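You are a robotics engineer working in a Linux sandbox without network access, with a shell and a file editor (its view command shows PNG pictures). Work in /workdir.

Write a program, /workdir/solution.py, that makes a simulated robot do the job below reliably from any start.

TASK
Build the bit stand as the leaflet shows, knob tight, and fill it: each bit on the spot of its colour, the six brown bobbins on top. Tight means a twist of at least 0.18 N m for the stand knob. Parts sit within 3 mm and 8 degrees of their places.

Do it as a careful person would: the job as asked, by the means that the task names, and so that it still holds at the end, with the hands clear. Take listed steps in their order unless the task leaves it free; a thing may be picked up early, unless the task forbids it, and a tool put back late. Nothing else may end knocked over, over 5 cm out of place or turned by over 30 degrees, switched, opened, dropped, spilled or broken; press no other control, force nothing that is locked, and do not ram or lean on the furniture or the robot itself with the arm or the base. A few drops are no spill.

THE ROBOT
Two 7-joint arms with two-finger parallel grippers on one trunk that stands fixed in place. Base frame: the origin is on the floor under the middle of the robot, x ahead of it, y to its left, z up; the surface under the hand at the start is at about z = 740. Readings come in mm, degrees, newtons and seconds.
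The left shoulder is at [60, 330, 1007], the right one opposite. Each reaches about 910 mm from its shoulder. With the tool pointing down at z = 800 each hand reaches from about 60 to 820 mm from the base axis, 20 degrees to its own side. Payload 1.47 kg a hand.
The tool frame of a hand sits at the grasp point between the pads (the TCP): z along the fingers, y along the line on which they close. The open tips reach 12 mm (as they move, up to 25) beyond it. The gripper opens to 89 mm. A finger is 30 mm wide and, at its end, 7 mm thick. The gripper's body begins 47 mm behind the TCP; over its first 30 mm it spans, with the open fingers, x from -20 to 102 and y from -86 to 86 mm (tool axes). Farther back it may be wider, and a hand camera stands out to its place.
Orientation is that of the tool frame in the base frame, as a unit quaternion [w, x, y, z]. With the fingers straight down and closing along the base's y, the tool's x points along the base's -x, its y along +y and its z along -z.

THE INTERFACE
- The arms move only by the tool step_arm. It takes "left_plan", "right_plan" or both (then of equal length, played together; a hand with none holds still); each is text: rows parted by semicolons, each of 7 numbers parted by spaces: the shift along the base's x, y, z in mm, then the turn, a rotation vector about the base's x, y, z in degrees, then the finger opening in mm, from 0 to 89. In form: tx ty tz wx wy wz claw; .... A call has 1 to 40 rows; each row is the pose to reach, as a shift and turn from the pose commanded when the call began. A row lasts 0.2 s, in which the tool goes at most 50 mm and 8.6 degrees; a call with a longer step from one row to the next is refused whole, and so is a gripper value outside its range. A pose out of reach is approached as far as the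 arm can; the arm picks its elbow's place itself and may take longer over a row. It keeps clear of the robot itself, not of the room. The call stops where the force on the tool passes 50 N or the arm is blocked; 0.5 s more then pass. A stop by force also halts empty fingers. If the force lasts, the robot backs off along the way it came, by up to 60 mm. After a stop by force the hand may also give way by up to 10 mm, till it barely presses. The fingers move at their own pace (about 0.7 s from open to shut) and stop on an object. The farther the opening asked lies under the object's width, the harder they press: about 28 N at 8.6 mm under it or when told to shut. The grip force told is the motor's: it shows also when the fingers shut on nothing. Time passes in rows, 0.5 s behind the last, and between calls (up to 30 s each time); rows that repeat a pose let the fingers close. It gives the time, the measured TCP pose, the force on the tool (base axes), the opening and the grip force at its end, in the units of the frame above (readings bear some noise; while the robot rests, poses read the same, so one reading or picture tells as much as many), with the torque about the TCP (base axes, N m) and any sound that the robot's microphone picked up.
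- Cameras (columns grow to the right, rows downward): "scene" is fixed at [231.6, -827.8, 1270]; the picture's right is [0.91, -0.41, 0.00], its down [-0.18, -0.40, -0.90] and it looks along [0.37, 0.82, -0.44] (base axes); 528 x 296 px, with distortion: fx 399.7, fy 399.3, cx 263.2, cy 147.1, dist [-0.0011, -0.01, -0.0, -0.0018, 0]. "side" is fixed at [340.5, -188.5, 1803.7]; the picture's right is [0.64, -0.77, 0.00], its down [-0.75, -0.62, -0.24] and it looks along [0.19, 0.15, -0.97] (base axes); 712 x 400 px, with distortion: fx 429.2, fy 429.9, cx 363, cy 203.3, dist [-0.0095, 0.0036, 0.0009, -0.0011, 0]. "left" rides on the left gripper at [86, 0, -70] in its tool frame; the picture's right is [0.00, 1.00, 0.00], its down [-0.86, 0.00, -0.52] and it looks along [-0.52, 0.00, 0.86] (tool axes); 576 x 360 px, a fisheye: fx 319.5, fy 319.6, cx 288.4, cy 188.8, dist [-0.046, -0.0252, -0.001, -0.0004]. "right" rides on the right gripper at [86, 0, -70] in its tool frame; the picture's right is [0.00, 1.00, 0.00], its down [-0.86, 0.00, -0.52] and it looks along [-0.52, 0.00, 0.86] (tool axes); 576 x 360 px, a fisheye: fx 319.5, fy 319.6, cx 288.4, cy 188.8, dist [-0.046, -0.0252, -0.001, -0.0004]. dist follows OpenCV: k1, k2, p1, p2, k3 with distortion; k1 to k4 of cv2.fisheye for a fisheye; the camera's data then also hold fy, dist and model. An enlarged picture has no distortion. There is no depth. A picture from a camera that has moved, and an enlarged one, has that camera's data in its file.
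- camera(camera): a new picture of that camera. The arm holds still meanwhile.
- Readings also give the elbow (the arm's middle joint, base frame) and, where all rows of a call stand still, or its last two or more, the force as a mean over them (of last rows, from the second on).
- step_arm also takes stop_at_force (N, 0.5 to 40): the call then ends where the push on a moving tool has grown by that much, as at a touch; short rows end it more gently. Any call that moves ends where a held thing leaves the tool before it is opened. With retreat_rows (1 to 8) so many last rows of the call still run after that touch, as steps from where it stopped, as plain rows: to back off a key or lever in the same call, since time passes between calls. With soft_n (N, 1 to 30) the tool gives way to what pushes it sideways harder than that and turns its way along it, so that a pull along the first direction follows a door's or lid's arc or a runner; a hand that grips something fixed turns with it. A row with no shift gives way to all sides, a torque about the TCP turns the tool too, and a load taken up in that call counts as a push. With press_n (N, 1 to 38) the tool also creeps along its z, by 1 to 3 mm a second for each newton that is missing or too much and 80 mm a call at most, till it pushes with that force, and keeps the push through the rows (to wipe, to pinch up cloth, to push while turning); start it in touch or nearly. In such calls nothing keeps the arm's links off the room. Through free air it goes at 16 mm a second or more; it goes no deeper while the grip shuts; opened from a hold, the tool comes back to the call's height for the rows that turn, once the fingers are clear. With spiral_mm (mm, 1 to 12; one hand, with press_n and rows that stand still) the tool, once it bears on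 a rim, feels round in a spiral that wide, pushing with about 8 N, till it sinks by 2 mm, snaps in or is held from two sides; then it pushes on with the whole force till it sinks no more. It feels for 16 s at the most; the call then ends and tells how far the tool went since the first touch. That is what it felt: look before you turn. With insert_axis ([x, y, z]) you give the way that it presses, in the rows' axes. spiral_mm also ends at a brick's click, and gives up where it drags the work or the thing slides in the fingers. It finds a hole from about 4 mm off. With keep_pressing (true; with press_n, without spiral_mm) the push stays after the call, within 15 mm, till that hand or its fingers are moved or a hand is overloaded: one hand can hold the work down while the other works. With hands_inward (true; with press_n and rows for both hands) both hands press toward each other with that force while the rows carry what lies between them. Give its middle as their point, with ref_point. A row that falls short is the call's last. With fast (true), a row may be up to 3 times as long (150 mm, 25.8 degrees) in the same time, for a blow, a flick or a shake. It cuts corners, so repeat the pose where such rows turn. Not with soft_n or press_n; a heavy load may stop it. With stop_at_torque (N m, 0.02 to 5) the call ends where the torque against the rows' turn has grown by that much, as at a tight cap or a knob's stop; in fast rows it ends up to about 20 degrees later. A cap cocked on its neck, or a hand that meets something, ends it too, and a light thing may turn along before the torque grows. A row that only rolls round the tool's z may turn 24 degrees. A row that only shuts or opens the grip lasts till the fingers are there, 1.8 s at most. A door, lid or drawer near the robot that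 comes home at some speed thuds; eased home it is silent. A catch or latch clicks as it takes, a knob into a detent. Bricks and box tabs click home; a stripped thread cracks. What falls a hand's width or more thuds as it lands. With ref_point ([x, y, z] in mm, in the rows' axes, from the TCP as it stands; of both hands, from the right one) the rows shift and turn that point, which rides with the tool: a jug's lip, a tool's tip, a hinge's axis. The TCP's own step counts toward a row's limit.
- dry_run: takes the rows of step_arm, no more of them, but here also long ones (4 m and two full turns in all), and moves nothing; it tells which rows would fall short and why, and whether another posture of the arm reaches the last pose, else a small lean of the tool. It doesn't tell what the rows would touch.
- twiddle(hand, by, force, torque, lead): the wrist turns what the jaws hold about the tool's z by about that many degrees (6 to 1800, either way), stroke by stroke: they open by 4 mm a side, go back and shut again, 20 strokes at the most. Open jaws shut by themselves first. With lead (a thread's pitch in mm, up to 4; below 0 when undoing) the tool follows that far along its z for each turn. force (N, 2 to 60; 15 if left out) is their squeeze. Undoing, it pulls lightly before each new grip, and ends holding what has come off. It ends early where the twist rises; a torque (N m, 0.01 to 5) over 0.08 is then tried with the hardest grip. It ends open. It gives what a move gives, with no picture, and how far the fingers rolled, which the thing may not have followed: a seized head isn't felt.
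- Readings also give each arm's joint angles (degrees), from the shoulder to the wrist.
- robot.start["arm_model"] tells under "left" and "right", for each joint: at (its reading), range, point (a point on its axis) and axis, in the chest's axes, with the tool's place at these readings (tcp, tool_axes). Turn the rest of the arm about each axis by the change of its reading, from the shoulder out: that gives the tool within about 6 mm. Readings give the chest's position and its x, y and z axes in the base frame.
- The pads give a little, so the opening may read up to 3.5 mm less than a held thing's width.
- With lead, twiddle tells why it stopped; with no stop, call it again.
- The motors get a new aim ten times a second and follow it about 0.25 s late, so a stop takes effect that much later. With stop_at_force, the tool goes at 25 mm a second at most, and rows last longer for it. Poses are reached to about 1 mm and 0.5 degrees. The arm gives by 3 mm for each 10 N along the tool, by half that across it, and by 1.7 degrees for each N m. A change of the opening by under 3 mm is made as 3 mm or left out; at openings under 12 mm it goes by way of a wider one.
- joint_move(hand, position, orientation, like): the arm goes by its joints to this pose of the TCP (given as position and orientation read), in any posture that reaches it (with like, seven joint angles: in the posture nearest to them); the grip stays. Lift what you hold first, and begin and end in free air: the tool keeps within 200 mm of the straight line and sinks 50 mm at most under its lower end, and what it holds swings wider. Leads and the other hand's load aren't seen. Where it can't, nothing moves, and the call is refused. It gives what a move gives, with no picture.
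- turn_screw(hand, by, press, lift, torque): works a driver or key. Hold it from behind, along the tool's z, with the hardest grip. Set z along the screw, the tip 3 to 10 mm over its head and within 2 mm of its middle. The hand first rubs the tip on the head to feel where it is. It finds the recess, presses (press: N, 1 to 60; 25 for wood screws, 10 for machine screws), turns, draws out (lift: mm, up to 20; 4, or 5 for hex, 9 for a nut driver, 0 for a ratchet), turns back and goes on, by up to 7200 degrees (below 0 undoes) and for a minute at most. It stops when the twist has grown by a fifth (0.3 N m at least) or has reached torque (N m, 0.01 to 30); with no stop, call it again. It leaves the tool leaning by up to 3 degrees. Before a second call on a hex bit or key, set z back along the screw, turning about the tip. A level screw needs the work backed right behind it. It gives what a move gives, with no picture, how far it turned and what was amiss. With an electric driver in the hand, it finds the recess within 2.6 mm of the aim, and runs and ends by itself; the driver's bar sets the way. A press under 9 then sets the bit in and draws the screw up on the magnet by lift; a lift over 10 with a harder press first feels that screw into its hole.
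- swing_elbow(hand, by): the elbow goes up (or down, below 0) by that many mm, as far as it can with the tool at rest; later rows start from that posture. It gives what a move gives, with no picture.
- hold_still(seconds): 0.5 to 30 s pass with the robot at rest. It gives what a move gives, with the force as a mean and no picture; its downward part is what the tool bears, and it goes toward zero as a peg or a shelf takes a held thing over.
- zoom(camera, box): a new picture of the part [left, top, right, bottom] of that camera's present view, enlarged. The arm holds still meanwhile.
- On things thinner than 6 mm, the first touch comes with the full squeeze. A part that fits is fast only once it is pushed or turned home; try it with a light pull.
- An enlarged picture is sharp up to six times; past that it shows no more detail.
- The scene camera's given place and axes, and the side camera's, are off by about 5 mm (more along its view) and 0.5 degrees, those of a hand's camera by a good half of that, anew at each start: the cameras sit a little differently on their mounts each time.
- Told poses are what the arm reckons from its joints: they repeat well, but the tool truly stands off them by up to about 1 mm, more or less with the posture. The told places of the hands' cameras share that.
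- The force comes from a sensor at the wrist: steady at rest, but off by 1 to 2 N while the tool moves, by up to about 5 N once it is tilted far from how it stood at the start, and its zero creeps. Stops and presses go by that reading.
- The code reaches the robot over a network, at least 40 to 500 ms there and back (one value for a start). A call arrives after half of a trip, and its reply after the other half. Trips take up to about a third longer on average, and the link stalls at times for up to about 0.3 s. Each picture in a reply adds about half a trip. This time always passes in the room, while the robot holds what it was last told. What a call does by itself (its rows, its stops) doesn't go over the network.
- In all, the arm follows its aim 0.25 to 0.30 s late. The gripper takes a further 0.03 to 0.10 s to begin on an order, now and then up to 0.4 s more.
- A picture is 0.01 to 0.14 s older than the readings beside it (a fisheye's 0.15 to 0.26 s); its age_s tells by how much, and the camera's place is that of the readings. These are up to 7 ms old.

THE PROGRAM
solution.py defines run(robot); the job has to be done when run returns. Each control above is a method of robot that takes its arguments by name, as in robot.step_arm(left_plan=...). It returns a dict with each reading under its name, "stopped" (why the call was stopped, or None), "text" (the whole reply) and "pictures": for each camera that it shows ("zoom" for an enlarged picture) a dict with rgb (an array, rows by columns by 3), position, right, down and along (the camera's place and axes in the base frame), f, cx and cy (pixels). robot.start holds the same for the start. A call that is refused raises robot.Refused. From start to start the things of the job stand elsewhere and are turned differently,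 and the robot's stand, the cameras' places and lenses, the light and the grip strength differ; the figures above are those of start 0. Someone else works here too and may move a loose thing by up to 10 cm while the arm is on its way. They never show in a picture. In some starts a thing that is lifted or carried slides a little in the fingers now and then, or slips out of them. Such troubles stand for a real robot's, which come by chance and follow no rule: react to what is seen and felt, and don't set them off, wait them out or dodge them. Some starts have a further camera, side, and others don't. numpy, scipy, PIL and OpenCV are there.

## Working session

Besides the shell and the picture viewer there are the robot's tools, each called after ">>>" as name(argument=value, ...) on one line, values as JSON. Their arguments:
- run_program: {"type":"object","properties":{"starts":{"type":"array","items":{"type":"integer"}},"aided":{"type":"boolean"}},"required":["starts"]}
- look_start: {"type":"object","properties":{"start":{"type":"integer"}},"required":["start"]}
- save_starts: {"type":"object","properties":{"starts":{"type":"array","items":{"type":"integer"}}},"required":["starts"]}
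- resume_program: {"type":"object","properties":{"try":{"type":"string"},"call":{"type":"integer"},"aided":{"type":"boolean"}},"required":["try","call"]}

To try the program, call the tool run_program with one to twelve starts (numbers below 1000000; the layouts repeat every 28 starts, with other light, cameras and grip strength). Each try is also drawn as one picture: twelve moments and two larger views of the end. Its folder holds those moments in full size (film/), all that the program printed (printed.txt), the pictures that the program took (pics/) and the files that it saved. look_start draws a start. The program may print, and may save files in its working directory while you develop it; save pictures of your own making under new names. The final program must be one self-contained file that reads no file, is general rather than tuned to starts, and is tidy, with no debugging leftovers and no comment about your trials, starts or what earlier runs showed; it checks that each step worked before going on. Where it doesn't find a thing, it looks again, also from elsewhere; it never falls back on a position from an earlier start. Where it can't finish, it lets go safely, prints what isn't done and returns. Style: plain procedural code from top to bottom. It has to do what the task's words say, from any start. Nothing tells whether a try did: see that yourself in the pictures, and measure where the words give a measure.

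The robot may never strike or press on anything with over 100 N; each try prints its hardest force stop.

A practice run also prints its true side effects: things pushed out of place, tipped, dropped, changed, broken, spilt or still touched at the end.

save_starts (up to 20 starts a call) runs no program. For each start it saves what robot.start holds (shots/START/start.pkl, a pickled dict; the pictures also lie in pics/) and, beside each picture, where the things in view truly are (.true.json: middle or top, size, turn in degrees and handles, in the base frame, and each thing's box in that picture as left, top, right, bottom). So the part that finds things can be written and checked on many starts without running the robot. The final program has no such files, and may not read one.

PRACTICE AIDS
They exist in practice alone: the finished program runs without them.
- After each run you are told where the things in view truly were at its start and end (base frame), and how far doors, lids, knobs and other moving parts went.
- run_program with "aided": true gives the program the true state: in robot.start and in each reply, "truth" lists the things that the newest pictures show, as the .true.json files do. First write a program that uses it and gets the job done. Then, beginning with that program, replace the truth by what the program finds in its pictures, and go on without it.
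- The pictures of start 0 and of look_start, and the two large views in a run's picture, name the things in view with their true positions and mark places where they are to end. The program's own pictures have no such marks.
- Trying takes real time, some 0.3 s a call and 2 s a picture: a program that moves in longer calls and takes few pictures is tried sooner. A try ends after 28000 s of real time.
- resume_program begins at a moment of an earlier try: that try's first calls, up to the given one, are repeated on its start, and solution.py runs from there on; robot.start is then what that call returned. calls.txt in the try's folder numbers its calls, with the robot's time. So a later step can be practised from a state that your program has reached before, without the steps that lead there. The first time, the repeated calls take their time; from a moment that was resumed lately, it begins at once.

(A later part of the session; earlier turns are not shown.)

```bash
cd /workdir && cat src/a_head.py src/b_arm.py
```

```text
"""Builds the bit stand and fills it. Lengths are in mm, angles in degrees, poses are (position, rotation matrix)."""
from types import SimpleNamespace as Record

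import cv2
import numpy as np
from scipy.optimize import least_squares
from scipy.spatial.transform import Rotation

cv2.setNumThreads(1)

HANDS = ("left", "right")
UP = np.array([0.0, 0.0, 1.0])
TABLE = 740.0
CRUISE = 975.0  # height of the TCP for long moves

rig = Record()  # the robot, its latest readings and its calibration
world = Record()  # what is known about the things on the table


class Setback(Exception):
    """A step did not work out; its caller looks again and repeats it."""


# ---------------------------------------------------------------- geometry

def length(v):
    return np.linalg.norm(v, axis=-1)


def unit(v):
    v = np.asarray(v, float)
    return v / np.maximum(length(v), 1e-9)[..., None]


def turn(vector):
    return Rotation.from_rotvec(np.array(vector, float), degrees=True).as_matrix()


def turn_between(old, new):
    return Rotation.from_matrix(new @ np.swapaxes(old, -1, -2)).as_rotvec(degrees=True)


def spin(angle):
    return turn(np.multiply.outer(angle, UP))


def heading(angle):
    return spin(angle)[..., 0]


def azimuth(v):
    return np.degrees(np.arctan2(v[..., 1], v[..., 0]))


def wrap(angle, period=360.0):
    return (angle + period / 2) % period - period / 2


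def flat(v):
    return np.asarray(v, float) * [1, 1, 0]


def at_height(point, z):
    return flat(point) + z * UP


def frame(z, x=(1, 0.12, 0.05)):
    """The rotation with this z axis whose x axis is nearest to x."""
    z = unit(z)
    x = unit(x - z * np.sum(z * x, -1, keepdims=True))
    return np.stack([x, np.cross(z, x), z], -1)


def ring(radius, z, centre=(0, 0), count=32):
    return radius * heading(np.arange(count) * 360 / count) + [centre[0], centre[1], z]


def solid(profile, centre=(0, 0), count=32):
    """Points on a convex turned body; the profile lists (height, radius)."""
    return np.vstack([ring(radius, z, centre, count) for z, radius in profile])


def changed(record, **fields):
    return Record(**{**vars(record), **fields})


def placed(thing, points):
    """Points of a thing's own frame in the frame that its pose is given in."""
    return points @ thing.R.T + thing.p


def within(p, R, thing):
    """The thing with its pose given in the frame (p, R)."""
    return changed(thing, p=(thing.p - p) @ R, R=R.T @ thing.R)


def out_of(p, R, thing):
    return changed(thing, p=p + R @ thing.p, R=R @ thing.R)


def grid(*axes):
    return np.stack(np.meshgrid(*axes, indexing="ij"), -1)


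# ---------------------------------------------------------------- arms

def connect(robot):
    start = robot.start
    rig.robot, rig.readings = robot, dict(start)
    rig.claw = {hand: min(start[hand + "_grip_width"], 89) for hand in HANDS}
    rig.lens = {hand: start["pictures"].get(hand) or robot.camera(camera=hand)["pictures"][hand] for hand in HANDS}
    rig.offset = {hand: np.zeros(6) for hand in HANDS}
    rig.wood = {hand: np.array([0.14, -0.25]) for hand in HANDS}
    rig.arm = {}
    chest, chest_axes = np.array(start["chest position"]), np.array(start["chest axes"])
    for hand in HANDS:
        model = start["arm_model"][hand]
        rig.arm[hand] = Record(
            at=np.array(model["at"]), range=np.array(model["range"]), points=chest + model["point"] @ chest_axes,
            axes=unit(model["axis"] @ chest_axes), tcp=chest + model["tcp"] @ chest_axes,
            tool=(model["tool_axes"] @ chest_axes).T)


def shoulder(hand):
    return rig.arm[hand].points[0]


def other(hand):
    return "left" if hand == "right" else "right"


def pose(hand):
    w, x, y, z = rig.readings[hand + "_orientation"]
    return np.array(rig.readings[hand + "_position"], float), Rotation.from_quat([x, y, z, w]).as_matrix()


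def opening(hand):
    return rig.readings[hand + "_grip_width"]


def forward(hand, joints):
    """For rows of joint angles: the tool's poses, and a point and an axis for every joint."""
    arm = rig.arm[hand]
    turns = turn(((joints - arm.at)[..., None] * arm.axes).reshape(-1, 3)).reshape(-1, 7, 3, 3)
    R, shift = np.tile(np.eye(3), (len(joints), 1, 1)), 0
    points, axes = [], []
    for i in range(7):
        points.append(R @ arm.points[i] + shift)
        axes.append(R @ arm.axes[i])
        R = R @ turns[:, i]
        shift = points[i] - R @ arm.points[i]
    return R @ arm.tcp + shift, R @ arm.tool, np.stack(points, 1), np.stack(axes, 1)


def postures(hand, p, R):
    """Elbow-up joint angles for rows of tool poses, and how many degrees each leaves to spare (below 0: out of reach)."""
    arm = rig.arm[hand]
    p, R = np.reshape(p, (-1, 3)), np.reshape(R, (-1, 3, 3))
    joints = np.tile([0.0, 15, 0, 100, 0, 55, 0], (len(p), 1))
    joints[:, 0] = arm.axes[0, 2] * azimuth(p - 247 * R[:, :, 2] - shoulder(hand))
    stiffness = np.array([0, 0, 0.3, 0, 0.1, 0])
    for i in range(32):
        tcp, tool, points, axes = forward(hand, joints)
        miss = np.hstack([(p - tcp) / 300, np.cross(tool[:, :, 2], R[:, :, 2])])
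        swing = np.cross(tool[:, None, :, 2], np.cross(axes, tool[:, None, :, 2]))
        J = np.concatenate([np.cross(axes, tcp[:, None] - points) / 300, swing], 2)[:, :6]
        JJ = J @ J.transpose(0, 2, 1)
        pull = -np.radians(joints[:, :6]) * stiffness * (i < 24)
        wish = J @ miss[..., None] + 1e-3 * pull[..., None]
        change = np.degrees(np.linalg.solve(JJ + 1e-3 * np.eye(6), wish)[..., 0])
        joints[:, :6] += change * np.minimum(1, 20 / (np.abs(change).max(1, keepdims=True) + 1e-9))
    tcp, tool, _, axes = forward(hand, joints)
    joints[:, 6] = np.sum(turn_between(tool, R) * axes[:, 6], 1)
    spare = np.minimum(joints - arm.range[:, 0], arm.range[:, 1] - joints).min(1)
    spare = np.minimum(spare, joints[:, 3] - 27)
    missed = (length(p - tcp) > 1) | (np.sum(tool[:, :, 2] * R[:, :, 2], 1) < 0.9999)
    return joints, np.where(missed, -99, spare)


def command(name, **arguments):
    try:
        reply = getattr(rig.robot, name)(**arguments)
    except rig.robot.Refused as refusal:
        raise Setback(f"{name} was refused: {refusal}")
    rig.readings.update(reply)
    return reply


def play(hand, rows, **options):
    """Plays rows of (shift, turn) at the present opening; tells why the call stopped, if it did."""
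    plan = "; ".join(" ".join(f"{v:.3f}" for v in [*row, rig.claw[hand]]) for row in rows)
    return command("step_arm", **{hand + "_plan": plan}, **options)["stopped"]


def glide(hand, p, R=None, stride=40.0, **options):
    """Moves the tool along a straight line. Without options it has to get there."""
    p0, R0 = pose(hand)
    whole = np.r_[p - p0, np.zeros(3) if R is None else turn_between(R0, R)]
    count = int(np.clip(np.ceil(max(length(whole[:3]) / stride, length(whole[3:]) / 8)), 1, 40))
    stopped = play(hand, np.outer(np.arange(1, count + 1) / count, whole), **options)
    if not options and (stopped or length(pose(hand)[0] - p) > 6):
        raise Setback(f"the {hand} hand did not get where it was sent ({stopped})")
    return stopped


def nudge(hand, shift, **options):
    return glide(hand, pose(hand)[0] + shift, **options)


def feel_down(hand, depth, force=3, **options):
    """Lowers the tool till it touches; tells how far it went."""
    before = pose(hand)[0][2]
    nudge(hand, -depth * UP, stride=max(2, depth / 12), stop_at_force=force, **options)
    return before - pose(hand)[0][2]


def set_claw(hand, width):
    rig.claw[hand] = float(np.clip(width, 0, 89))
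    play(hand, np.zeros((3, 6)))


def joint_move(hand, p, R):
    joints, spare = postures(hand, p, R)
    if spare[0] < 3:
        raise Setback(f"a pose is out of the {hand} arm's reach")
    x, y, z, w = Rotation.from_matrix(R).as_quat().tolist()
    if command("joint_move", hand=hand, position=p.tolist(), orientation=[w, x, y, z], like=joints[0].tolist())["stopped"]:
        raise Setback(f"the {hand} arm was stopped on its way")


def above(hand, p, R):
    """The point at cruising height over a pose; nearer to the shoulder where the arm would be stretched there."""
    top = p + np.maximum(CRUISE - p[..., 2:], 0) * UP
    wrist = top - 247 * R[..., 2] - shoulder(hand)
    return top - np.clip(length(wrist) - 700, 0, 40)[..., None] * unit(flat(wrist))


def rise(hand):
    if pose(hand)[0][2] < CRUISE - 15:
        glide(hand, above(hand, *pose(hand)))


def park(hand):
    side = np.sign(shoulder(hand)[1])
    p = np.array([350, 520 * side, 1020])
    if length(pose(hand)[0] - p) > 20:
        rise(hand)
        joint_move(hand, p, frame([0.5, 0, -0.86], UP))


def travel(hand, p, R):
    """Goes up, over and straight down to a pose, with the other arm out of the way."""
    park(other(hand))
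    rise(hand)
    joint_move(hand, above(hand, p, R) if p[2] < CRUISE else p, R)
    if p[2] < CRUISE:
        glide(hand, p, R)
```

```bash
cd /workdir && cat src/c_eye.py src/d_models.py
```

```text
# ---------------------------------------------------------------- hand cameras

CAMERA_AT = np.array([86.3, 0.0, -69.8])
CAMERA_AXES = frame([-0.517, 0, 0.856], [0, 1, 0])


def camera_pose(eye, target, outward):
    """The tool pose that puts the camera at eye, looking at target, with the fingers on the side opposite to outward."""
    along = unit(target - eye)
    R = frame(along, np.cross(along, outward)) @ CAMERA_AXES.T
    return eye - R @ CAMERA_AT, R


def look(hand, target, span, wait=0.6):
    """An enlarged picture that shows about span mm around the target."""
    if wait:
        command("hold_still", seconds=wait)
    p, R = pose(hand)
    lens = rig.lens[hand]
    x, y, z = ray = (R.T @ (target - p) - CAMERA_AT - rig.offset[hand][:3]) @ CAMERA_AXES
    angle = np.arctan2(np.hypot(x, y), z)
    radius = lens["f"] * angle * (1 + lens["dist"][0] * angle ** 2 + lens["dist"][1] * angle ** 4)
    half = int(np.clip(lens["f"] * np.arctan(span / 2 / length(ray)), 40, 170))
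    height, width = lens["rgb"].shape[:2]
    middle = np.clip([lens["cx"], lens["cy"]] + radius * unit([x, y]), half, [width - half, height - half])
    u, v = (int(c) for c in middle)
    picture = command("zoom", camera=hand, box=[u - half, v - half, u + half, v + half])["pictures"]["zoom"]
    return view_of(picture, hand)


def view_of(picture, hand):
    image = np.log(cv2.GaussianBlur(picture["rgb"].astype(np.float32), (0, 0), 0.9) + 12)
    tool = np.array([picture["right"], picture["down"], picture["along"]], float).T @ CAMERA_AXES.T
    view = mounted(Record(hand=hand, image=image, level=np.median(image[::8, ::8].mean(2)), f=picture["f"], tool=tool,
                          centre=np.array([picture["cx"], picture["cy"]]), tcp=picture["position"] - tool @ CAMERA_AT))
    clear = np.ones(image.shape[:2], np.uint8)
    for points, _ in finger_shape(opening(hand)):
        finger = np.vstack([points, points + [0, 10 * np.sign(points[0, 1]), -30]])
        cv2.fillConvexPoly(clear, cv2.convexHull(project(view, view.tcp + finger @ tool.T).astype(np.int32)), 0)
    view.clear = cv2.erode(clear, np.ones((5, 5)))
    return view


def mounted(view, offset=None):
    """The view from a camera that sits off its told place by a shift and a turn in the tool's axes."""
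    offset = rig.offset[view.hand] if offset is None else offset
    return changed(view, eye=view.tcp + view.tool @ (CAMERA_AT + offset[:3]), axes=(view.tool @ turn(offset[3:]) @ CAMERA_AXES).T)


def project(view, points):
    c = (points - view.eye) @ view.axes.T
    return c[..., :2] / np.maximum(c[..., 2:], 1) * view.f + view.centre


def inside(view, pixels, margin=3):
    """Whether pixels lie in the picture and clear of the fingers."""
    nearest = np.clip(pixels, margin, np.array(view.clear.shape[::-1]) - 1 - margin)
    return (nearest == pixels).all(-1) & (view.clear[nearest[..., 1].astype(int), nearest[..., 0].astype(int)] > 0)


def sample(image, pixels):
    pixels = pixels.astype(np.float32)
    return cv2.remap(image, pixels[..., 0], pixels[..., 1], cv2.INTER_LINEAR, borderMode=cv2.BORDER_REPLICATE)


# ---------------------------------------------------------------- fitting a shape's outline to pictures
# A shape is a list of convex parts (points, rank). A part of rank above 0 hides the outlines of parts of no higher rank.

def hull(view, points):
    pixels = project(view, points)
    order = cv2.convexHull(pixels.astype(np.float32), returnPoints=False)[:, 0]
    order = np.append(order, order[0])
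    sides = np.diff(pixels[order], axis=0)
    return Record(points=points[order], pixels=pixels[order], sides=length(sides) + 1e-9, normals=unit(sides[:, ::-1] * [1, -1]),
                  low=pixels.min(0), high=pixels.max(0))


def covers(part, pixels):
    return (pixels @ part.normals.T - np.sum(part.pixels[:-1] * part.normals, 1)).max(1) < 1.5


def outline(view, shape, p, R, screens=()):
    """Points along the visible outline of a shape, and its normals in the picture. Screens are bodies in front of it."""
    parts = [(hull(view, points @ R.T + p), rank) for points, rank in shape]
    blocks = parts + [(hull(view, points), np.inf) for points in screens]
    found_points, found_normals = [], []
    for part, rank in parts:
        ends = np.cumsum(part.sides)
        along = np.arange(1, ends[-1], max(2.5, ends[-1] / 300))
        k = np.searchsorted(ends, along)
        share = ((ends[k] - along) / part.sides[k])[:, None]
        points = part.points[k] * share + part.points[k + 1] * (1 - share)
        pixels = project(view, points)
        keep = inside(view, pixels)
        for block, block_rank in blocks:
            if block is not part and block_rank >= max(rank, 1) and (block.low < part.high).all() and (block.high > part.low).all():
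                keep &= ~covers(block, pixels)
        found_points.append(points[keep])
        found_normals.append(part.normals[k][keep])
    return np.vstack(found_points), np.vstack(found_normals)


def edge_profiles(view, points, normals, reach):
    """How clear (0 to 1) an edge along the outline is, at every half pixel across it."""
    steps = np.arange(-reach - 1, reach + 1.01, 0.5)
    line = project(view, points)[:, None] + steps[None, :, None] * normals[:, None]
    tangents = (normals[:, ::-1] * [1, -1])[:, None]
    before, here, after = (sample(view.image, line + k * tangents) for k in (-1.5, 0, 1.5))
    mean = (before + here + after) / 3
    strength = np.maximum(length(mean[:, 4:] - mean[:, :-4]) / 2 - 0.7 * length(after - before)[:, 2:-2] / 3, 0)
    return strength / (strength + 0.04)


def outline_motion(view, points, normals, pivot):
    """The pixels that outline points move along their normals for each mm of shift and degree of turn."""
    c = (points - view.eye) @ view.axes.T
    gain = np.c_[normals, -np.sum(normals * c[:, :2], 1) / c[:, 2]] * (view.f / c[:, 2:]) @ view.axes
    return np.c_[gain, np.radians(np.cross(points - pivot, gain))]


def profile_at(profiles, offsets):
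    rows, width = profiles.shape
    columns = np.clip(np.rint(offsets * 2 + (width - 1) / 2).astype(np.int32), 0, width - 1)
    return profiles.ravel()[columns + np.arange(rows) * width]


def nearest_edges(profiles, offsets):
    rows, width = np.arange(len(profiles)), profiles.shape[1]
    steps = (np.arange(width) - (width - 1) / 2) / 2
    k = np.clip((profiles * np.exp(-0.5 * ((steps - offsets[:, None]) / 1.5) ** 2)).argmax(1), 2, width - 3)
    for _ in range(2):
        left, here, right = profiles[rows, k - 1], profiles[rows, k], profiles[rows, k + 1]
        k = np.clip(k + (right > here) - (left > np.maximum(here, right)), 2, width - 3)
    left, here, right = profiles[rows, k - 2], profiles[rows, k], profiles[rows, k + 2]
    return steps[k] + np.clip(0.5 * (left - right) / np.minimum(left - 2 * here + right, -1e-4), -0.5, 0.5), here


def freedom(shifts=(0, 0, 0), turns=(0, 0, 0), axes=np.eye(3)):
    """The ways in which a fit may change a pose, each by its likely amount, along and about the given axes."""
    return np.array([np.r_[axes[:, i] * s, 0, 0, 0] for i, s in enumerate(shifts) if s]
                    + [np.r_[0, 0, 0, axes[:, i] * a] for i, a in enumerate(turns) if a])


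def fit(views, shape, p, R, ways, screens=(), scales=(1, 0.3, 0.1)):
    """The pose near (p, R) in which the shape's outline lies best on edges in all views, and how well it does (0 to 1)."""
    chance = np.random.default_rng(0)
    total, score = np.zeros(len(ways)), 0.0
    for scale in scales:
        traces = [(view, *outline(view, shape, p, R, screens)) for view in views]
        if sum(len(points) for _, points, _ in traces) < 20:
            return p, R, 0.0
        motion = np.vstack([outline_motion(*trace, p) for trace in traces]) @ ways.T
        reach = int(np.clip(2.5 * scale * length(motion).max() + 3, 5, 80))
        profiles = np.vstack([edge_profiles(*trace, reach) for trace in traces if len(trace[1])])
        some = slice(None, None, max(1, len(motion) // 250))
        change, spread = np.zeros(len(ways)), np.eye(len(ways)) * scale ** 2
        blur = scale * np.sqrt(np.mean(length(motion) ** 2))
        while blur > 0.7:
            blurred = cv2.GaussianBlur(profiles[some], (0, 0), sigmaX=max(0.6 * blur, 1), sigmaY=0.01)
            trials = np.vstack([change, chance.multivariate_normal(change, spread, 500)])
            merit = profile_at(blurred, trials @ motion[some].T).mean(1) - 0.003 * length(trials + total) ** 2
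            best = trials[np.argsort(-merit)[:25]]
            change, spread, blur = best[:5].mean(0), 0.6 * np.cov(best.T) + 0.25 * spread, 0.62 * blur
        for _ in range(3):
            edges, clarity = nearest_edges(profiles, motion @ change)
            weight = clarity ** 2 / (1 + ((edges - motion @ change) / 0.7) ** 2)
            change = np.linalg.solve(motion.T @ (weight[:, None] * motion) + np.eye(len(ways)), motion.T @ (weight * edges) - total)
        total += change
        p, R = p + change @ ways[:, :3], turn(change @ ways[:, 3:]) @ R
        score = float(profile_at(profiles, motion @ change).mean())
    return p, R, score


# ---------------------------------------------------------------- shapes of the parts and of the hand
# Every part is a turned body. Its frame sits on its axis at its waist, with z upward as assembled.

SHANK = 1.45  # radius
HEADS = {  # (height above the shank's tip, radius)
    "grey": [(32, 11), (39, 11), (41, 3)],
    "green": [(30, 5.4), (42, 9.7)],
    "blue": [(36.1 + 7.9 * np.sin(a), 7.9 * np.cos(a)) for a in np.radians(np.arange(-75, 91, 15))],
    "orange": [(28, 6.5), (38, 6.5), (41.5, 5.9), (44.5, 4.5), (48, 1.3)],
    "pink": [(30, 8), (42.7, 8)],
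    "purple": [(32, 9.5), (34, 11), (39, 11), (41, 9.5)],
    "red": [(31, 10.1), (42, 10.1)],
    "yellow": [(33, 11.1), (41, 11.1)],
    "black": [(27.1, 6), (42.3, 6), (47.1, 2.8)],
    "white": [(28, 7), (36, 7), (48, 1.4)],
    "brown": [(29.1, 6.5), (42, 6.5)],
}
LOWER_BITS = ("grey", "green", "blue", "orange", "pink", "purple", "red", "yellow", "black", "white")  # the leaflet's order
SPOTS = ("white", "black", "yellow", "red", "purple", "pink", "orange", "blue", "green", "grey")  # anticlockwise from above
SOCKET_HEIGHT, ROD_HEIGHT, BASE_THICKNESS, MAT_THICKNESS, RACK_THICKNESS = 12.3, 98.5, 21.3, 9.0, 4.0
BASE_SOCKETS = ring(66, 0, count=10)
TIER_SOCKETS = ring(34.3, 11, count=6)
SEATS = {"spacer": 0.0, "tier": 30.0, "knob": 87.7}  # heights above the base's top

SHANK_PROFILE = [(0, 0.65), (0.4, 1.15), (1.2, SHANK)]
PROFILES = {colour: [SHANK_PROFILE + [(head[0][0], SHANK)], head] for colour, head in HEADS.items()}
PROFILES["spacer"] = [[(0, 14.5), (0.5, 15), (29.5, 15), (30, 14.5)]]
PROFILES["tier"] = [[(0, 45), (11, 45)], [(11, 10.9), (57.7, 10.9)]]
PROFILES["knob"] = [[(0, 11.2), (18.3, 11.2)], [(18.3, 15.1), (28, 15.1), (33.5, 9)]]
FACES = {  # circles on the end faces: (the way they face, height, radius)
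    "spacer": [(1, 30, 14.5), (1, 30, 5.2), (-1, 0, 14.5), (-1, 0, 5.2)],
    "tier": [(1, 57.7, 10.9), (1, 57.7, 5)],
    "knob": [(1, 33.5, 9), (-1, 0, 11.2), (-1, 0, 4.2)],
}
WAIST = {"grey": 35.5, "green": 40.5, "blue": 36.1, "orange": 34, "pink": 36.3, "purple": 36.5, "red": 36.5, "yellow": 37,
         "black": 34.7, "white": 32.5, "brown": 35.5, "spacer": 15, "tier": 46, "knob": 23}  # height at which a part is gripped
PROFILES = {kind: [np.array(profile) - [WAIST[kind], 0] for profile in profiles] for kind, profiles in PROFILES.items()}
SHADES = {"grey": (-0.6, 0.25), "white": (0.25, 2), "black": (-3, -0.55), "brown": (-1.2, 0.5), "spacer": (-3, 0.1), "knob": (-3, 0.1)}
TINTS = {"grey": (-0.17, 0.24), "green": (-0.6, -0.12), "blue": (-0.51, 0.62), "orange": (0.36, -0.37), "pink": (0.26, 0.33),
         "purple": (0.17, 0.76), "red": (0.7, 0.1), "yellow": (0.01, -0.79), "black": (-0.17, 0.26), "white": (-0.15, 0.19),
         "brown": (0.22, -0.09), "spacer": (0.16, 0.03), "knob": (0.16, 0.03)}  # log red and blue over green, against the base's wood


def socket_shape(foot):
    top = foot[2] + SOCKET_HEIGHT
    return [(solid([(foot[2], 4.9), (top - 0.5, 4.9), (top, 4.4)], foot, 20), 2), (ring(3.05, top, foot, 20), 3)]


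def sockets_shape(feet):
    return [part for foot in feet for part in socket_shape(foot)]


def slab(size, z):
    return grid([-size[0] / 2, size[0] / 2], [-size[1] / 2, size[1] / 2], [z]).reshape(-1, 3)


SHAPES = {kind: [(solid(profile), rank + 1) for rank, profile in enumerate(profiles)] for kind, profiles in PROFILES.items()}
SHAPES["tier"] += sockets_shape(TIER_SOCKETS - WAIST["tier"] * UP)
BASE_SHAPE = [(ring(14.4, 0, foot), 0) for foot in BASE_SOCKETS] + sockets_shape(BASE_SOCKETS)
ROD_SHAPE = [(solid([(0, 4), (ROD_HEIGHT - 1, 4), (ROD_HEIGHT, 3)]), 3)]
MAT_SIZE, LEAFLET_SIZE, LEAFLET_LEAN = (310, 761), (297, 420), 20
RACKS = [((88, 204), grid([-26.8, 26.8], np.arange(-2, 3) * 42.3, [0]).reshape(-1, 3)),  # size, posts
         ((82, 115), grid([-24.7, 24.7], np.arange(-1, 2) * 42.4, [0]).reshape(-1, 3))]


def finger_drop(width):
    """How much less far the fingers reach at this opening than when nearly shut."""
    return 54.9 - np.sqrt(55 ** 2 - (width / 2 - 9) ** 2)


def finger_shape(width):
    shape = []
    for half, inner, outer, back, front, corner in ((15, 0, 2, -13.5, 23.5, 3), (16, 2, 7, -15.5, 25, 4)):
        arc = corner * heading(np.arange(0, 91, 22.5))[:, :2]
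        quarter = arc + [half - corner, (front - back) / 2 - corner]
        rim = np.vstack([quarter * signs for signs in ((1, 1), (1, -1), (-1, 1), (-1, -1))])
        rim[:, 1] += (front + back) / 2 - finger_drop(width)
        for side in (-1, 1):
            faces = [np.insert(rim, 1, side * (width / 2 + y), 1) for y in (inner, outer)]
            shape.append((np.vstack(faces), 2 if inner == 0 else 1))
    return shape
```

```bash
cd /workdir && cat src/e_scene.py
```

```text
# ---------------------------------------------------------------- finding the mat, the racks, the leaflet and the base

CELL = 1.5  # of the map of the table
MAP = grid(310 + CELL * np.arange(400), -600 + CELL * np.arange(800), [0])[:, :, 0]
OVERHEAD = Record(eye=1e4 * UP, axes=np.diag([1.0, -1, -1]), f=1e4, centre=np.array([500, 500]), clear=np.ones((1000, 1000)))


def chroma(colour):
    return colour[..., [0, 2]] - colour[..., [1]]


def tint(view, colour):
    return chroma(colour) - rig.wood[view.hand]


def colours_at(views, points):
    """The tints seen at these points, from all views that show them."""
    return np.vstack([tint(view, sample(view.image, project(view, points[None])))[0, inside(view, project(view, points))]
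                      for view in views])


def edge_field(image, blur):
    """Per pixel, the direction across the edge there as a complex number of twice its angle, of size 0 to 1."""
    slope = (cv2.Sobel(image, -1, 1, 0) + 1j * cv2.Sobel(image, -1, 0, 1)) / 8
    field = np.sum(slope ** 2, -1) / (np.sum(np.abs(slope) ** 2, -1) + 0.025 ** 2)
    return cv2.GaussianBlur(np.dstack([field.real, field.imag]).astype(np.float32), (0, 0), blur)


def table_map(views, z, measure):
    """The mean over the views of a measure of their pictures, laid flat on the map at this height."""
    total, count = 0, 1e-6
    for view in views:
        pixels = project(view, MAP + z * UP)
        shown = inside(view, pixels, 8)[..., None]
        total, count = total + shown * measure(view, sample(cv2.blur(view.image, (3, 3)), pixels)), count + shown
    return total / count


def match_flat(views, shape, z, angles, allowed=True):
    """The place and turn at which the shape, seen from above at this height, lies best on edges."""
    field = np.fft.fft2(table_map(views, z, lambda view, image: edge_field(image, 1.2)) @ [1, 1j])
    points, normals = outline(OVERHEAD, shape, np.zeros(3), np.eye(3))
    across = normals @ [1j, -1]
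    best = (-1, None, None)
    for angle in angles:
        cells = np.rint(points @ spin(angle).T / CELL).astype(int)
        pattern = np.zeros(field.shape, np.complex64)
        np.add.at(pattern, (cells[:, 0], cells[:, 1]), (across * np.exp(-1j * np.radians(angle))) ** 2 / len(points))
        score = np.fft.ifft2(field * np.fft.fft2(pattern).conj()).real * allowed
        if score.max() > best[0]:
            best = (score.max(), MAP[np.unravel_index(score.argmax(), score.shape)] + z * UP, spin(angle))
    return best[1:]


def showing(views, points):
    return [view for view in views if inside(view, project(view, np.atleast_2d(points))).any()]


def showing_whole(views, point, radius):
    return [view for view in views if inside(view, project(view, point + ring(radius, 0, count=12))).all()]


def find_base(views, z):
    p, R = match_flat(views, BASE_SHAPE[:10], z, range(0, 36, 2))
    views = showing(views, p + BASE_SOCKETS)
    p, R, score = fit(views, BASE_SHAPE, p, R, freedom((2, 2, 3), (0, 0, 1.5)))
    seen = [colours_at(views, p + R @ foot + ring(11, 0)) for foot in BASE_SOCKETS]
    if score < 0.35 or min(map(len, seen)) == 0:
        raise Setback("the base is not in sight")
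    seen = np.array([np.median(tints, 0) for tints in seen])
    first = np.argmin([length(np.roll(seen, -k, 0) - [TINTS[colour] for colour in SPOTS]).sum() for k in range(10)])
    world.base = Record(p=p, R=R @ spin(36 * first))


def find_slab(views, size, posts, z, angles):
    shape = [(slab(size, 0), 0)]
    p, R = match_flat(views, shape, z, angles)
    p, R, _ = fit(views, shape + sockets_shape(posts), p, R, freedom((1.5, 1.5, 0), (0, 0, angles[1] - angles[0])))
    return Record(p=p, R=R, size=size, posts=posts)


def find_leaflet(views):
    """The leaflet's foot is where the table beyond the mat turns paper white."""
    paper = table_map(views, world.table, lambda view, image: 1.0 * (tint(view, image) @ [-1, 1] > 0.17)[..., None])[..., 0] > 0.5
    beyond = (MAP - world.mat.p) @ world.mat.R[:, 0] > MAT_SIZE[0] / 2 + 4
    patch = cv2.morphologyEx((paper & beyond).astype(np.uint8), cv2.MORPH_OPEN, np.ones((5, 5)))
    _, labels, sizes, _ = cv2.connectedComponentsWithStats(patch)
    world.leaflet = None
    if len(sizes) > 1:
        patch = labels == 1 + np.argmax(sizes[1:, cv2.CC_STAT_AREA])
        columns = np.flatnonzero(patch.any(0))
        foot = MAP[patch.argmax(0)[columns], columns]
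        foot = foot[foot[:, 0] < np.median(foot[:, 0]) + 15]
        along = np.median((foot[len(foot) // 2:] - foot[:(len(foot) + 1) // 2]), 0)
        p, R = at_height(np.median(foot, 0), world.table), spin(azimuth(along) - 90) @ turn([0, LEAFLET_LEAN - 90, 0])
        p, R, _ = fit(views, [(slab(LEAFLET_SIZE, 0) + [LEAFLET_SIZE[0] / 2, 0, 0], 0)], p, R, freedom((2, 6, 0), (0, 0, 0.5)))
        world.leaflet = Record(p=p, R=R)


def find_furnishings(views):
    mat_top = world.base.p[2] - BASE_THICKNESS
    world.table = mat_top - MAT_THICKNESS
    world.mat = find_slab(views, MAT_SIZE, np.empty((0, 3)), mat_top, np.arange(-10, 10.1, 0.5))
    near = azimuth(world.mat.R[:, 0]) + np.arange(-12, 12.1, 1.5)
    world.racks = [find_slab(views, size, posts, mat_top + RACK_THICKNESS, near) for size, posts in RACKS]
    find_leaflet(views)


def ground(points):
    """The height of the table, mat, rack or base under each point."""
    height = np.full(np.shape(points)[:-1], world.table)
    for top in [world.mat] + world.racks:
        height = np.where((np.abs((points - top.p) @ top.R[:, :2]) < np.array(top.size) / 2).all(-1), top.p[2], height)
    return np.where(length(flat(points - world.base.p)) < 90, world.base.p[2], height)


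def behind_leaflet(points):
    if world.leaflet is None:
        return np.zeros(np.shape(points)[:-1], bool)
    local = (flat(points) - flat(world.leaflet.p)) @ world.leaflet.R
    return (local[..., 0] > 5) & (np.abs(local[..., 1]) < LEAFLET_SIZE[1] / 2 + 40)


# ---------------------------------------------------------------- finding the loose parts

AXES = np.vstack([UP * np.cos(np.radians(tilt)) + ring(np.sin(np.radians(tilt)), 0, count=count) for tilt, count in
                  ((0, 1), (15, 12), (35, 24), (55, 45), (76, 72), (90, 72), (110, 72), (130, 45), (155, 18), (180, 1))])


def depth_below(kind, axis):
    """How far the part reaches below its waist when its axis points this way."""
    z, radius = np.vstack(PROFILES[kind]).T
    rise = np.asarray(axis)[..., 2:]
    return np.max(radius * np.sqrt(np.maximum(1 - rise ** 2, 0)) - z * rise, -1)


def girth(kind):
    return 2 * PROFILES[kind][-1][:, 1].max()


def along_ray(view, pixel, z):
    ray = np.append((pixel - view.centre) / view.f, 1) @ view.axes
    return view.eye + np.multiply.outer((z - view.eye[2]) / ray[2], ray)


def bodies(part):
    return [placed(part, points) for points, _ in SHAPES[part.kind]]


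def likeness(view, kind, colours):
    """How well (0 to 1) colours of this view suit a kind of part."""
    spread = 0.15 if kind in SEATS else 0.08 + 0.1 * length(np.subtract(TINTS[kind], TINTS["grey"]))
    darkest, lightest = SHADES.get(kind, (-1.2, 0.7))
    light = colours.mean(-1) - view.level
    return np.exp(-0.5 * (length(tint(view, colours) - TINTS[kind]) / spread) ** 4) * (light > darkest) * (light < lightest)


def sheen(middle, one_side, other_side):
    """How much (0 to 1) the middle looks like a steel shank between its sides."""
    brighter = np.maximum(middle[..., 2] - np.maximum(one_side[..., 2], other_side[..., 2]), 0)
    unlike = np.sqrt(np.maximum(np.sum((middle - one_side) * (middle - other_side), -1), 0))
    return np.maximum(brighter / (brighter + 0.08), 0.6 * unlike / (unlike + 0.15))


def peaks(values, size, least):
    rows, columns = np.nonzero((values == cv2.dilate(values, np.ones((size, size)))) & (values > least))
    return np.c_[columns, rows]


def hints(view):
    """Kinds and pixels of possible parts: patches of their colour, and the ends of bright thin lines."""
    scale = length(along_ray(view, view.centre, world.table + 15) - view.eye) / view.f
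    small = cv2.resize(view.image, None, fx=scale, fy=scale, interpolation=cv2.INTER_AREA)
    likes = {kind: likeness(view, kind, small).astype(np.float32) for kind in TINTS}
    found = []
    for kind, like in likes.items():
        core = 8 if kind in SEATS else 3
        like = cv2.morphologyEx(like, cv2.MORPH_CLOSE, np.ones((1, 1) if kind == "grey" else (8, 8)))
        patch = cv2.GaussianBlur(like, (0, 0), core) - cv2.GaussianBlur(like, (0, 0), 3 * core + 3)
        found += [(kind, pixel) for pixel in peaks(patch, 11, 0.4)]
    ways = heading(np.arange(0, 180, 6))[:, :2]
    lines = []
    for x, y in ways:
        sides = [cv2.warpAffine(small, np.array([[1, 0, k * y], [0, 1, -k * x]]), small.shape[1::-1], borderMode=cv2.BORDER_REPLICATE) for k in (-3, 3)]
        stroke = cv2.line(np.zeros((27, 27), np.float32), (round(13 - 12 * x), round(13 - 12 * y)), (round(13 + 12 * x), round(13 + 12 * y)), 1)
        lines.append(cv2.filter2D(sheen(small, *sides), -1, stroke / stroke.sum()))
    lines = np.array(lines)
    for column, row in peaks(lines.max(0), 13, 0.45):
        for side in (-1, 1):
            path = [column, row] + side * np.outer(np.arange(17, 25), ways[lines[:, row, column].argmax()])
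            shares = {kind: sample(likes[kind], path[None]).mean() for kind in HEADS}
            found += [(kind, path.mean(0)) for kind, share in shares.items() if share > 0.5]
    return [(kind, (pixel + 0.5) / scale - 0.5) for kind, pixel in found]


def shank_sheen(view, kind, waists, axes):
    """For rows of poses of a bit, the mean sheen along its shank; a neutral 0.3 where that is out of sight."""
    heights = np.r_[-8, -4, np.linspace(3, HEADS[kind][0][0] - 2, 10)] - WAIST[kind]
    line = waists[:, None] + heights[:, None] * axes[:, None]
    across = np.cross(axes, unit(view.eye - waists))
    pixels = [project(view, line + k * unit(across)[:, None]) for k in (0, -3, 3)]
    facing = np.sum(axes * unit(view.eye - waists), 1, keepdims=True)
    bare = (heights[-1] + 2 - heights) * length(across)[:, None] > facing * girth(kind) / 2
    marks = np.where(bare & inside(view, pixels[0]), sheen(*(sample(view.image, row) for row in pixels)), 0.3)
    return marks[:, 2:].mean(1) * (1 - 0.7 * marks[:, :2].min(1) ** 2)


def credit(view, kind, waists, axes):
    """For rows of poses, how well (0 to 1) the view bears them out: the part's colour just inside its rim, another outside."""
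    z, radius = np.vstack(PROFILES[kind][kind in HEADS:]).T
    sight = frame(waists - view.eye)
    around = (sight @ ring(1, 0, count=16).T).transpose(0, 2, 1)
    rise = np.sum(around * axes[:, None], -1, keepdims=True)
    k = np.argmax(z * rise + radius * np.sqrt(np.maximum(1 - rise ** 2, 0)), -1)[..., None]
    rim = z[k] * axes[:, None] + radius[k] * unit(around - rise * axes[:, None])
    rim, around = (np.hstack([v, (v + np.roll(v, 1, 1)) / 2]) for v in (rim, around))
    pixels = [project(view, waists[:, None] + rim + step * around) for step in (-1.6, 1.6)]
    within, without = (sample(view.image, row) for row in pixels)
    contrast = length(within - without)
    marks = (0.15 + 0.85 * likeness(view, kind, within)) * contrast / (contrast + 0.15) * (1 - 0.5 * likeness(view, kind, without) * (kind != "grey"))
    head = np.where(inside(view, pixels[1]), marks, 0.25).mean(1)
    return np.sqrt(head * (0.15 + 0.85 * shank_sheen(view, kind, waists, axes))) if kind in HEADS else head


def best_poses(views, kind, pixel):
    """Tries the ways in which a part near this pixel of the first view could rest; the likeliest one (of a knob: either way round)."""
    floor = ground(along_ray(views[0], pixel, world.table + 15))
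    slant = np.abs(AXES[:, 2])
    odds = np.where((slant < (0.22 if kind in SEATS else 0.4)) | (slant == 1), 1, 0.8)
    waists, axes = along_ray(views[0], pixel, floor + depth_below(kind, AXES)), AXES
    for final in (False, True):
        score = np.mean([credit(view, kind, waists, axes) for view in views], 0) * odds
        if not final:
            chosen = np.r_[np.argsort(-score)[:10], 0, -1]
            shifts = np.vstack([0 * UP, ring(0.09 * girth(kind), 0, count=8), ring(0.2 * girth(kind), 0, count=14)])
            waists, axes, odds = (waists[chosen, None] + shifts).reshape(-1, 3), *(np.repeat(v[chosen], len(shifts), 0) for v in (axes, odds))
    best = [np.argmax(score * (side * axes @ axes[score.argmax()] > 0)) for side in ((1, -1) if kind == "knob" else (1,))]
    return [Record(kind=kind, p=waists[i], R=frame(axes[i]), score=score[i]) for i in best]


def across_sight(view, part, shift, tilt, depth=0):
    """A part's freedom to shift across the line of sight, to tilt, and to shift along that line."""
    return np.vstack([freedom((shift, shift, depth), axes=frame(part.p - view.eye)),
                      freedom(turns=(tilt, tilt, tilt * (part.kind == "tier")), axes=part.R)])


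def refit(views, part, ways, screens=()):
    """The part's pose from these views, near the given one."""
    facing = unit(np.mean([view.eye for view in views], 0) - part.p) @ part.R[:, 2]
    rings = [(ring(radius, z - WAIST[part.kind]), 4 + i) for i, (side, z, radius) in enumerate(FACES.get(part.kind, [])) if side * facing > 0.4]
    p, R, score = fit(views, SHAPES[part.kind] + rings, part.p, part.R, ways, screens)
    return Record(kind=part.kind, p=p, R=R, score=score)


def same_place(one, another):
    """Whether two guesses claim the same head or the same shank."""
    middles = [placed(part, PROFILES[part.kind][0][:, 0].mean() * UP) for part in (one, another)]
    reach = 0.35 * (girth(one.kind) + girth(another.kind))
    return length(flat(one.p - another.p)) < reach or (
        length(flat(middles[0] - middles[1])) < 14 and abs(np.cross(one.R[:, 2], another.R[:, 2])[2]) < 0.15
        and abs(np.cross(one.R[:, 2], middles[0] - middles[1])[2]) < 3 and one.R[:, 2] @ another.R[:, 2] < 0)


def find_tier(views):
    """The tier is found by the rim of its disc, anywhere off the base."""
    z = world.table + 18
    p, _ = match_flat(views, [(ring(45, 0, count=90), 0)], z, [0], length(flat(MAP - world.base.p)) > 110)
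    views = showing(views, p)
    views = [view for view in views if view.hand == views[0].hand]
    if not views:
        return []
    guesses = [Record(kind="tier", p=p + (WAIST["tier"] - 11) * UP, R=spin(angle)) for angle in range(0, 60, 12)]
    tier = max((refit(views, guess, across_sight(views[0], guess, 4, 5, 3)) for guess in guesses), key=lambda guess: guess.score)
    tier = refit(views, tier, across_sight(views[0], tier, 3, 4, 2))
    return [changed(tier, score=tier.score + 0.15)]


def detect(views, kinds):
    """The parts of these kinds that the views show, the surest first."""
    guesses = []
    for view in views:
        for kind, pixel in hints(view):
            point = along_ray(view, pixel, world.table + 15)
            if kind in kinds and inside(view, pixel, 8) and not behind_leaflet(point):
                seeing = [view] + [v for v in showing_whole(views, point, 18) if v is not view and v.hand == view.hand]
                guesses += [(guess, seeing) for guess in best_poses(seeing, kind, pixel)]
    parts = find_tier(views) if "tier" in kinds and views else []
    for guess, seeing in sorted(guesses, key=lambda entry: -entry[0].score):
        if guess.score > 0.3 and not any(same_place(part, guess) and part.score > 0.65 and part.kind in HEADS for part in parts):
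            part = refit(seeing, guess, across_sight(seeing[0], guess, 1.5, 6, 4 * (len(seeing) > 1)))
            part.score = np.sqrt(part.score * np.mean([credit(v, part.kind, part.p[None], part.R[None, :, 2]) for v in seeing]))
            parts.append(part)
    parts.sort(key=lambda part: -part.score)
    return [part for i, part in enumerate(parts) if part.score > 0.45 and not any(same_place(part, surer) for surer in parts[:i])]
```

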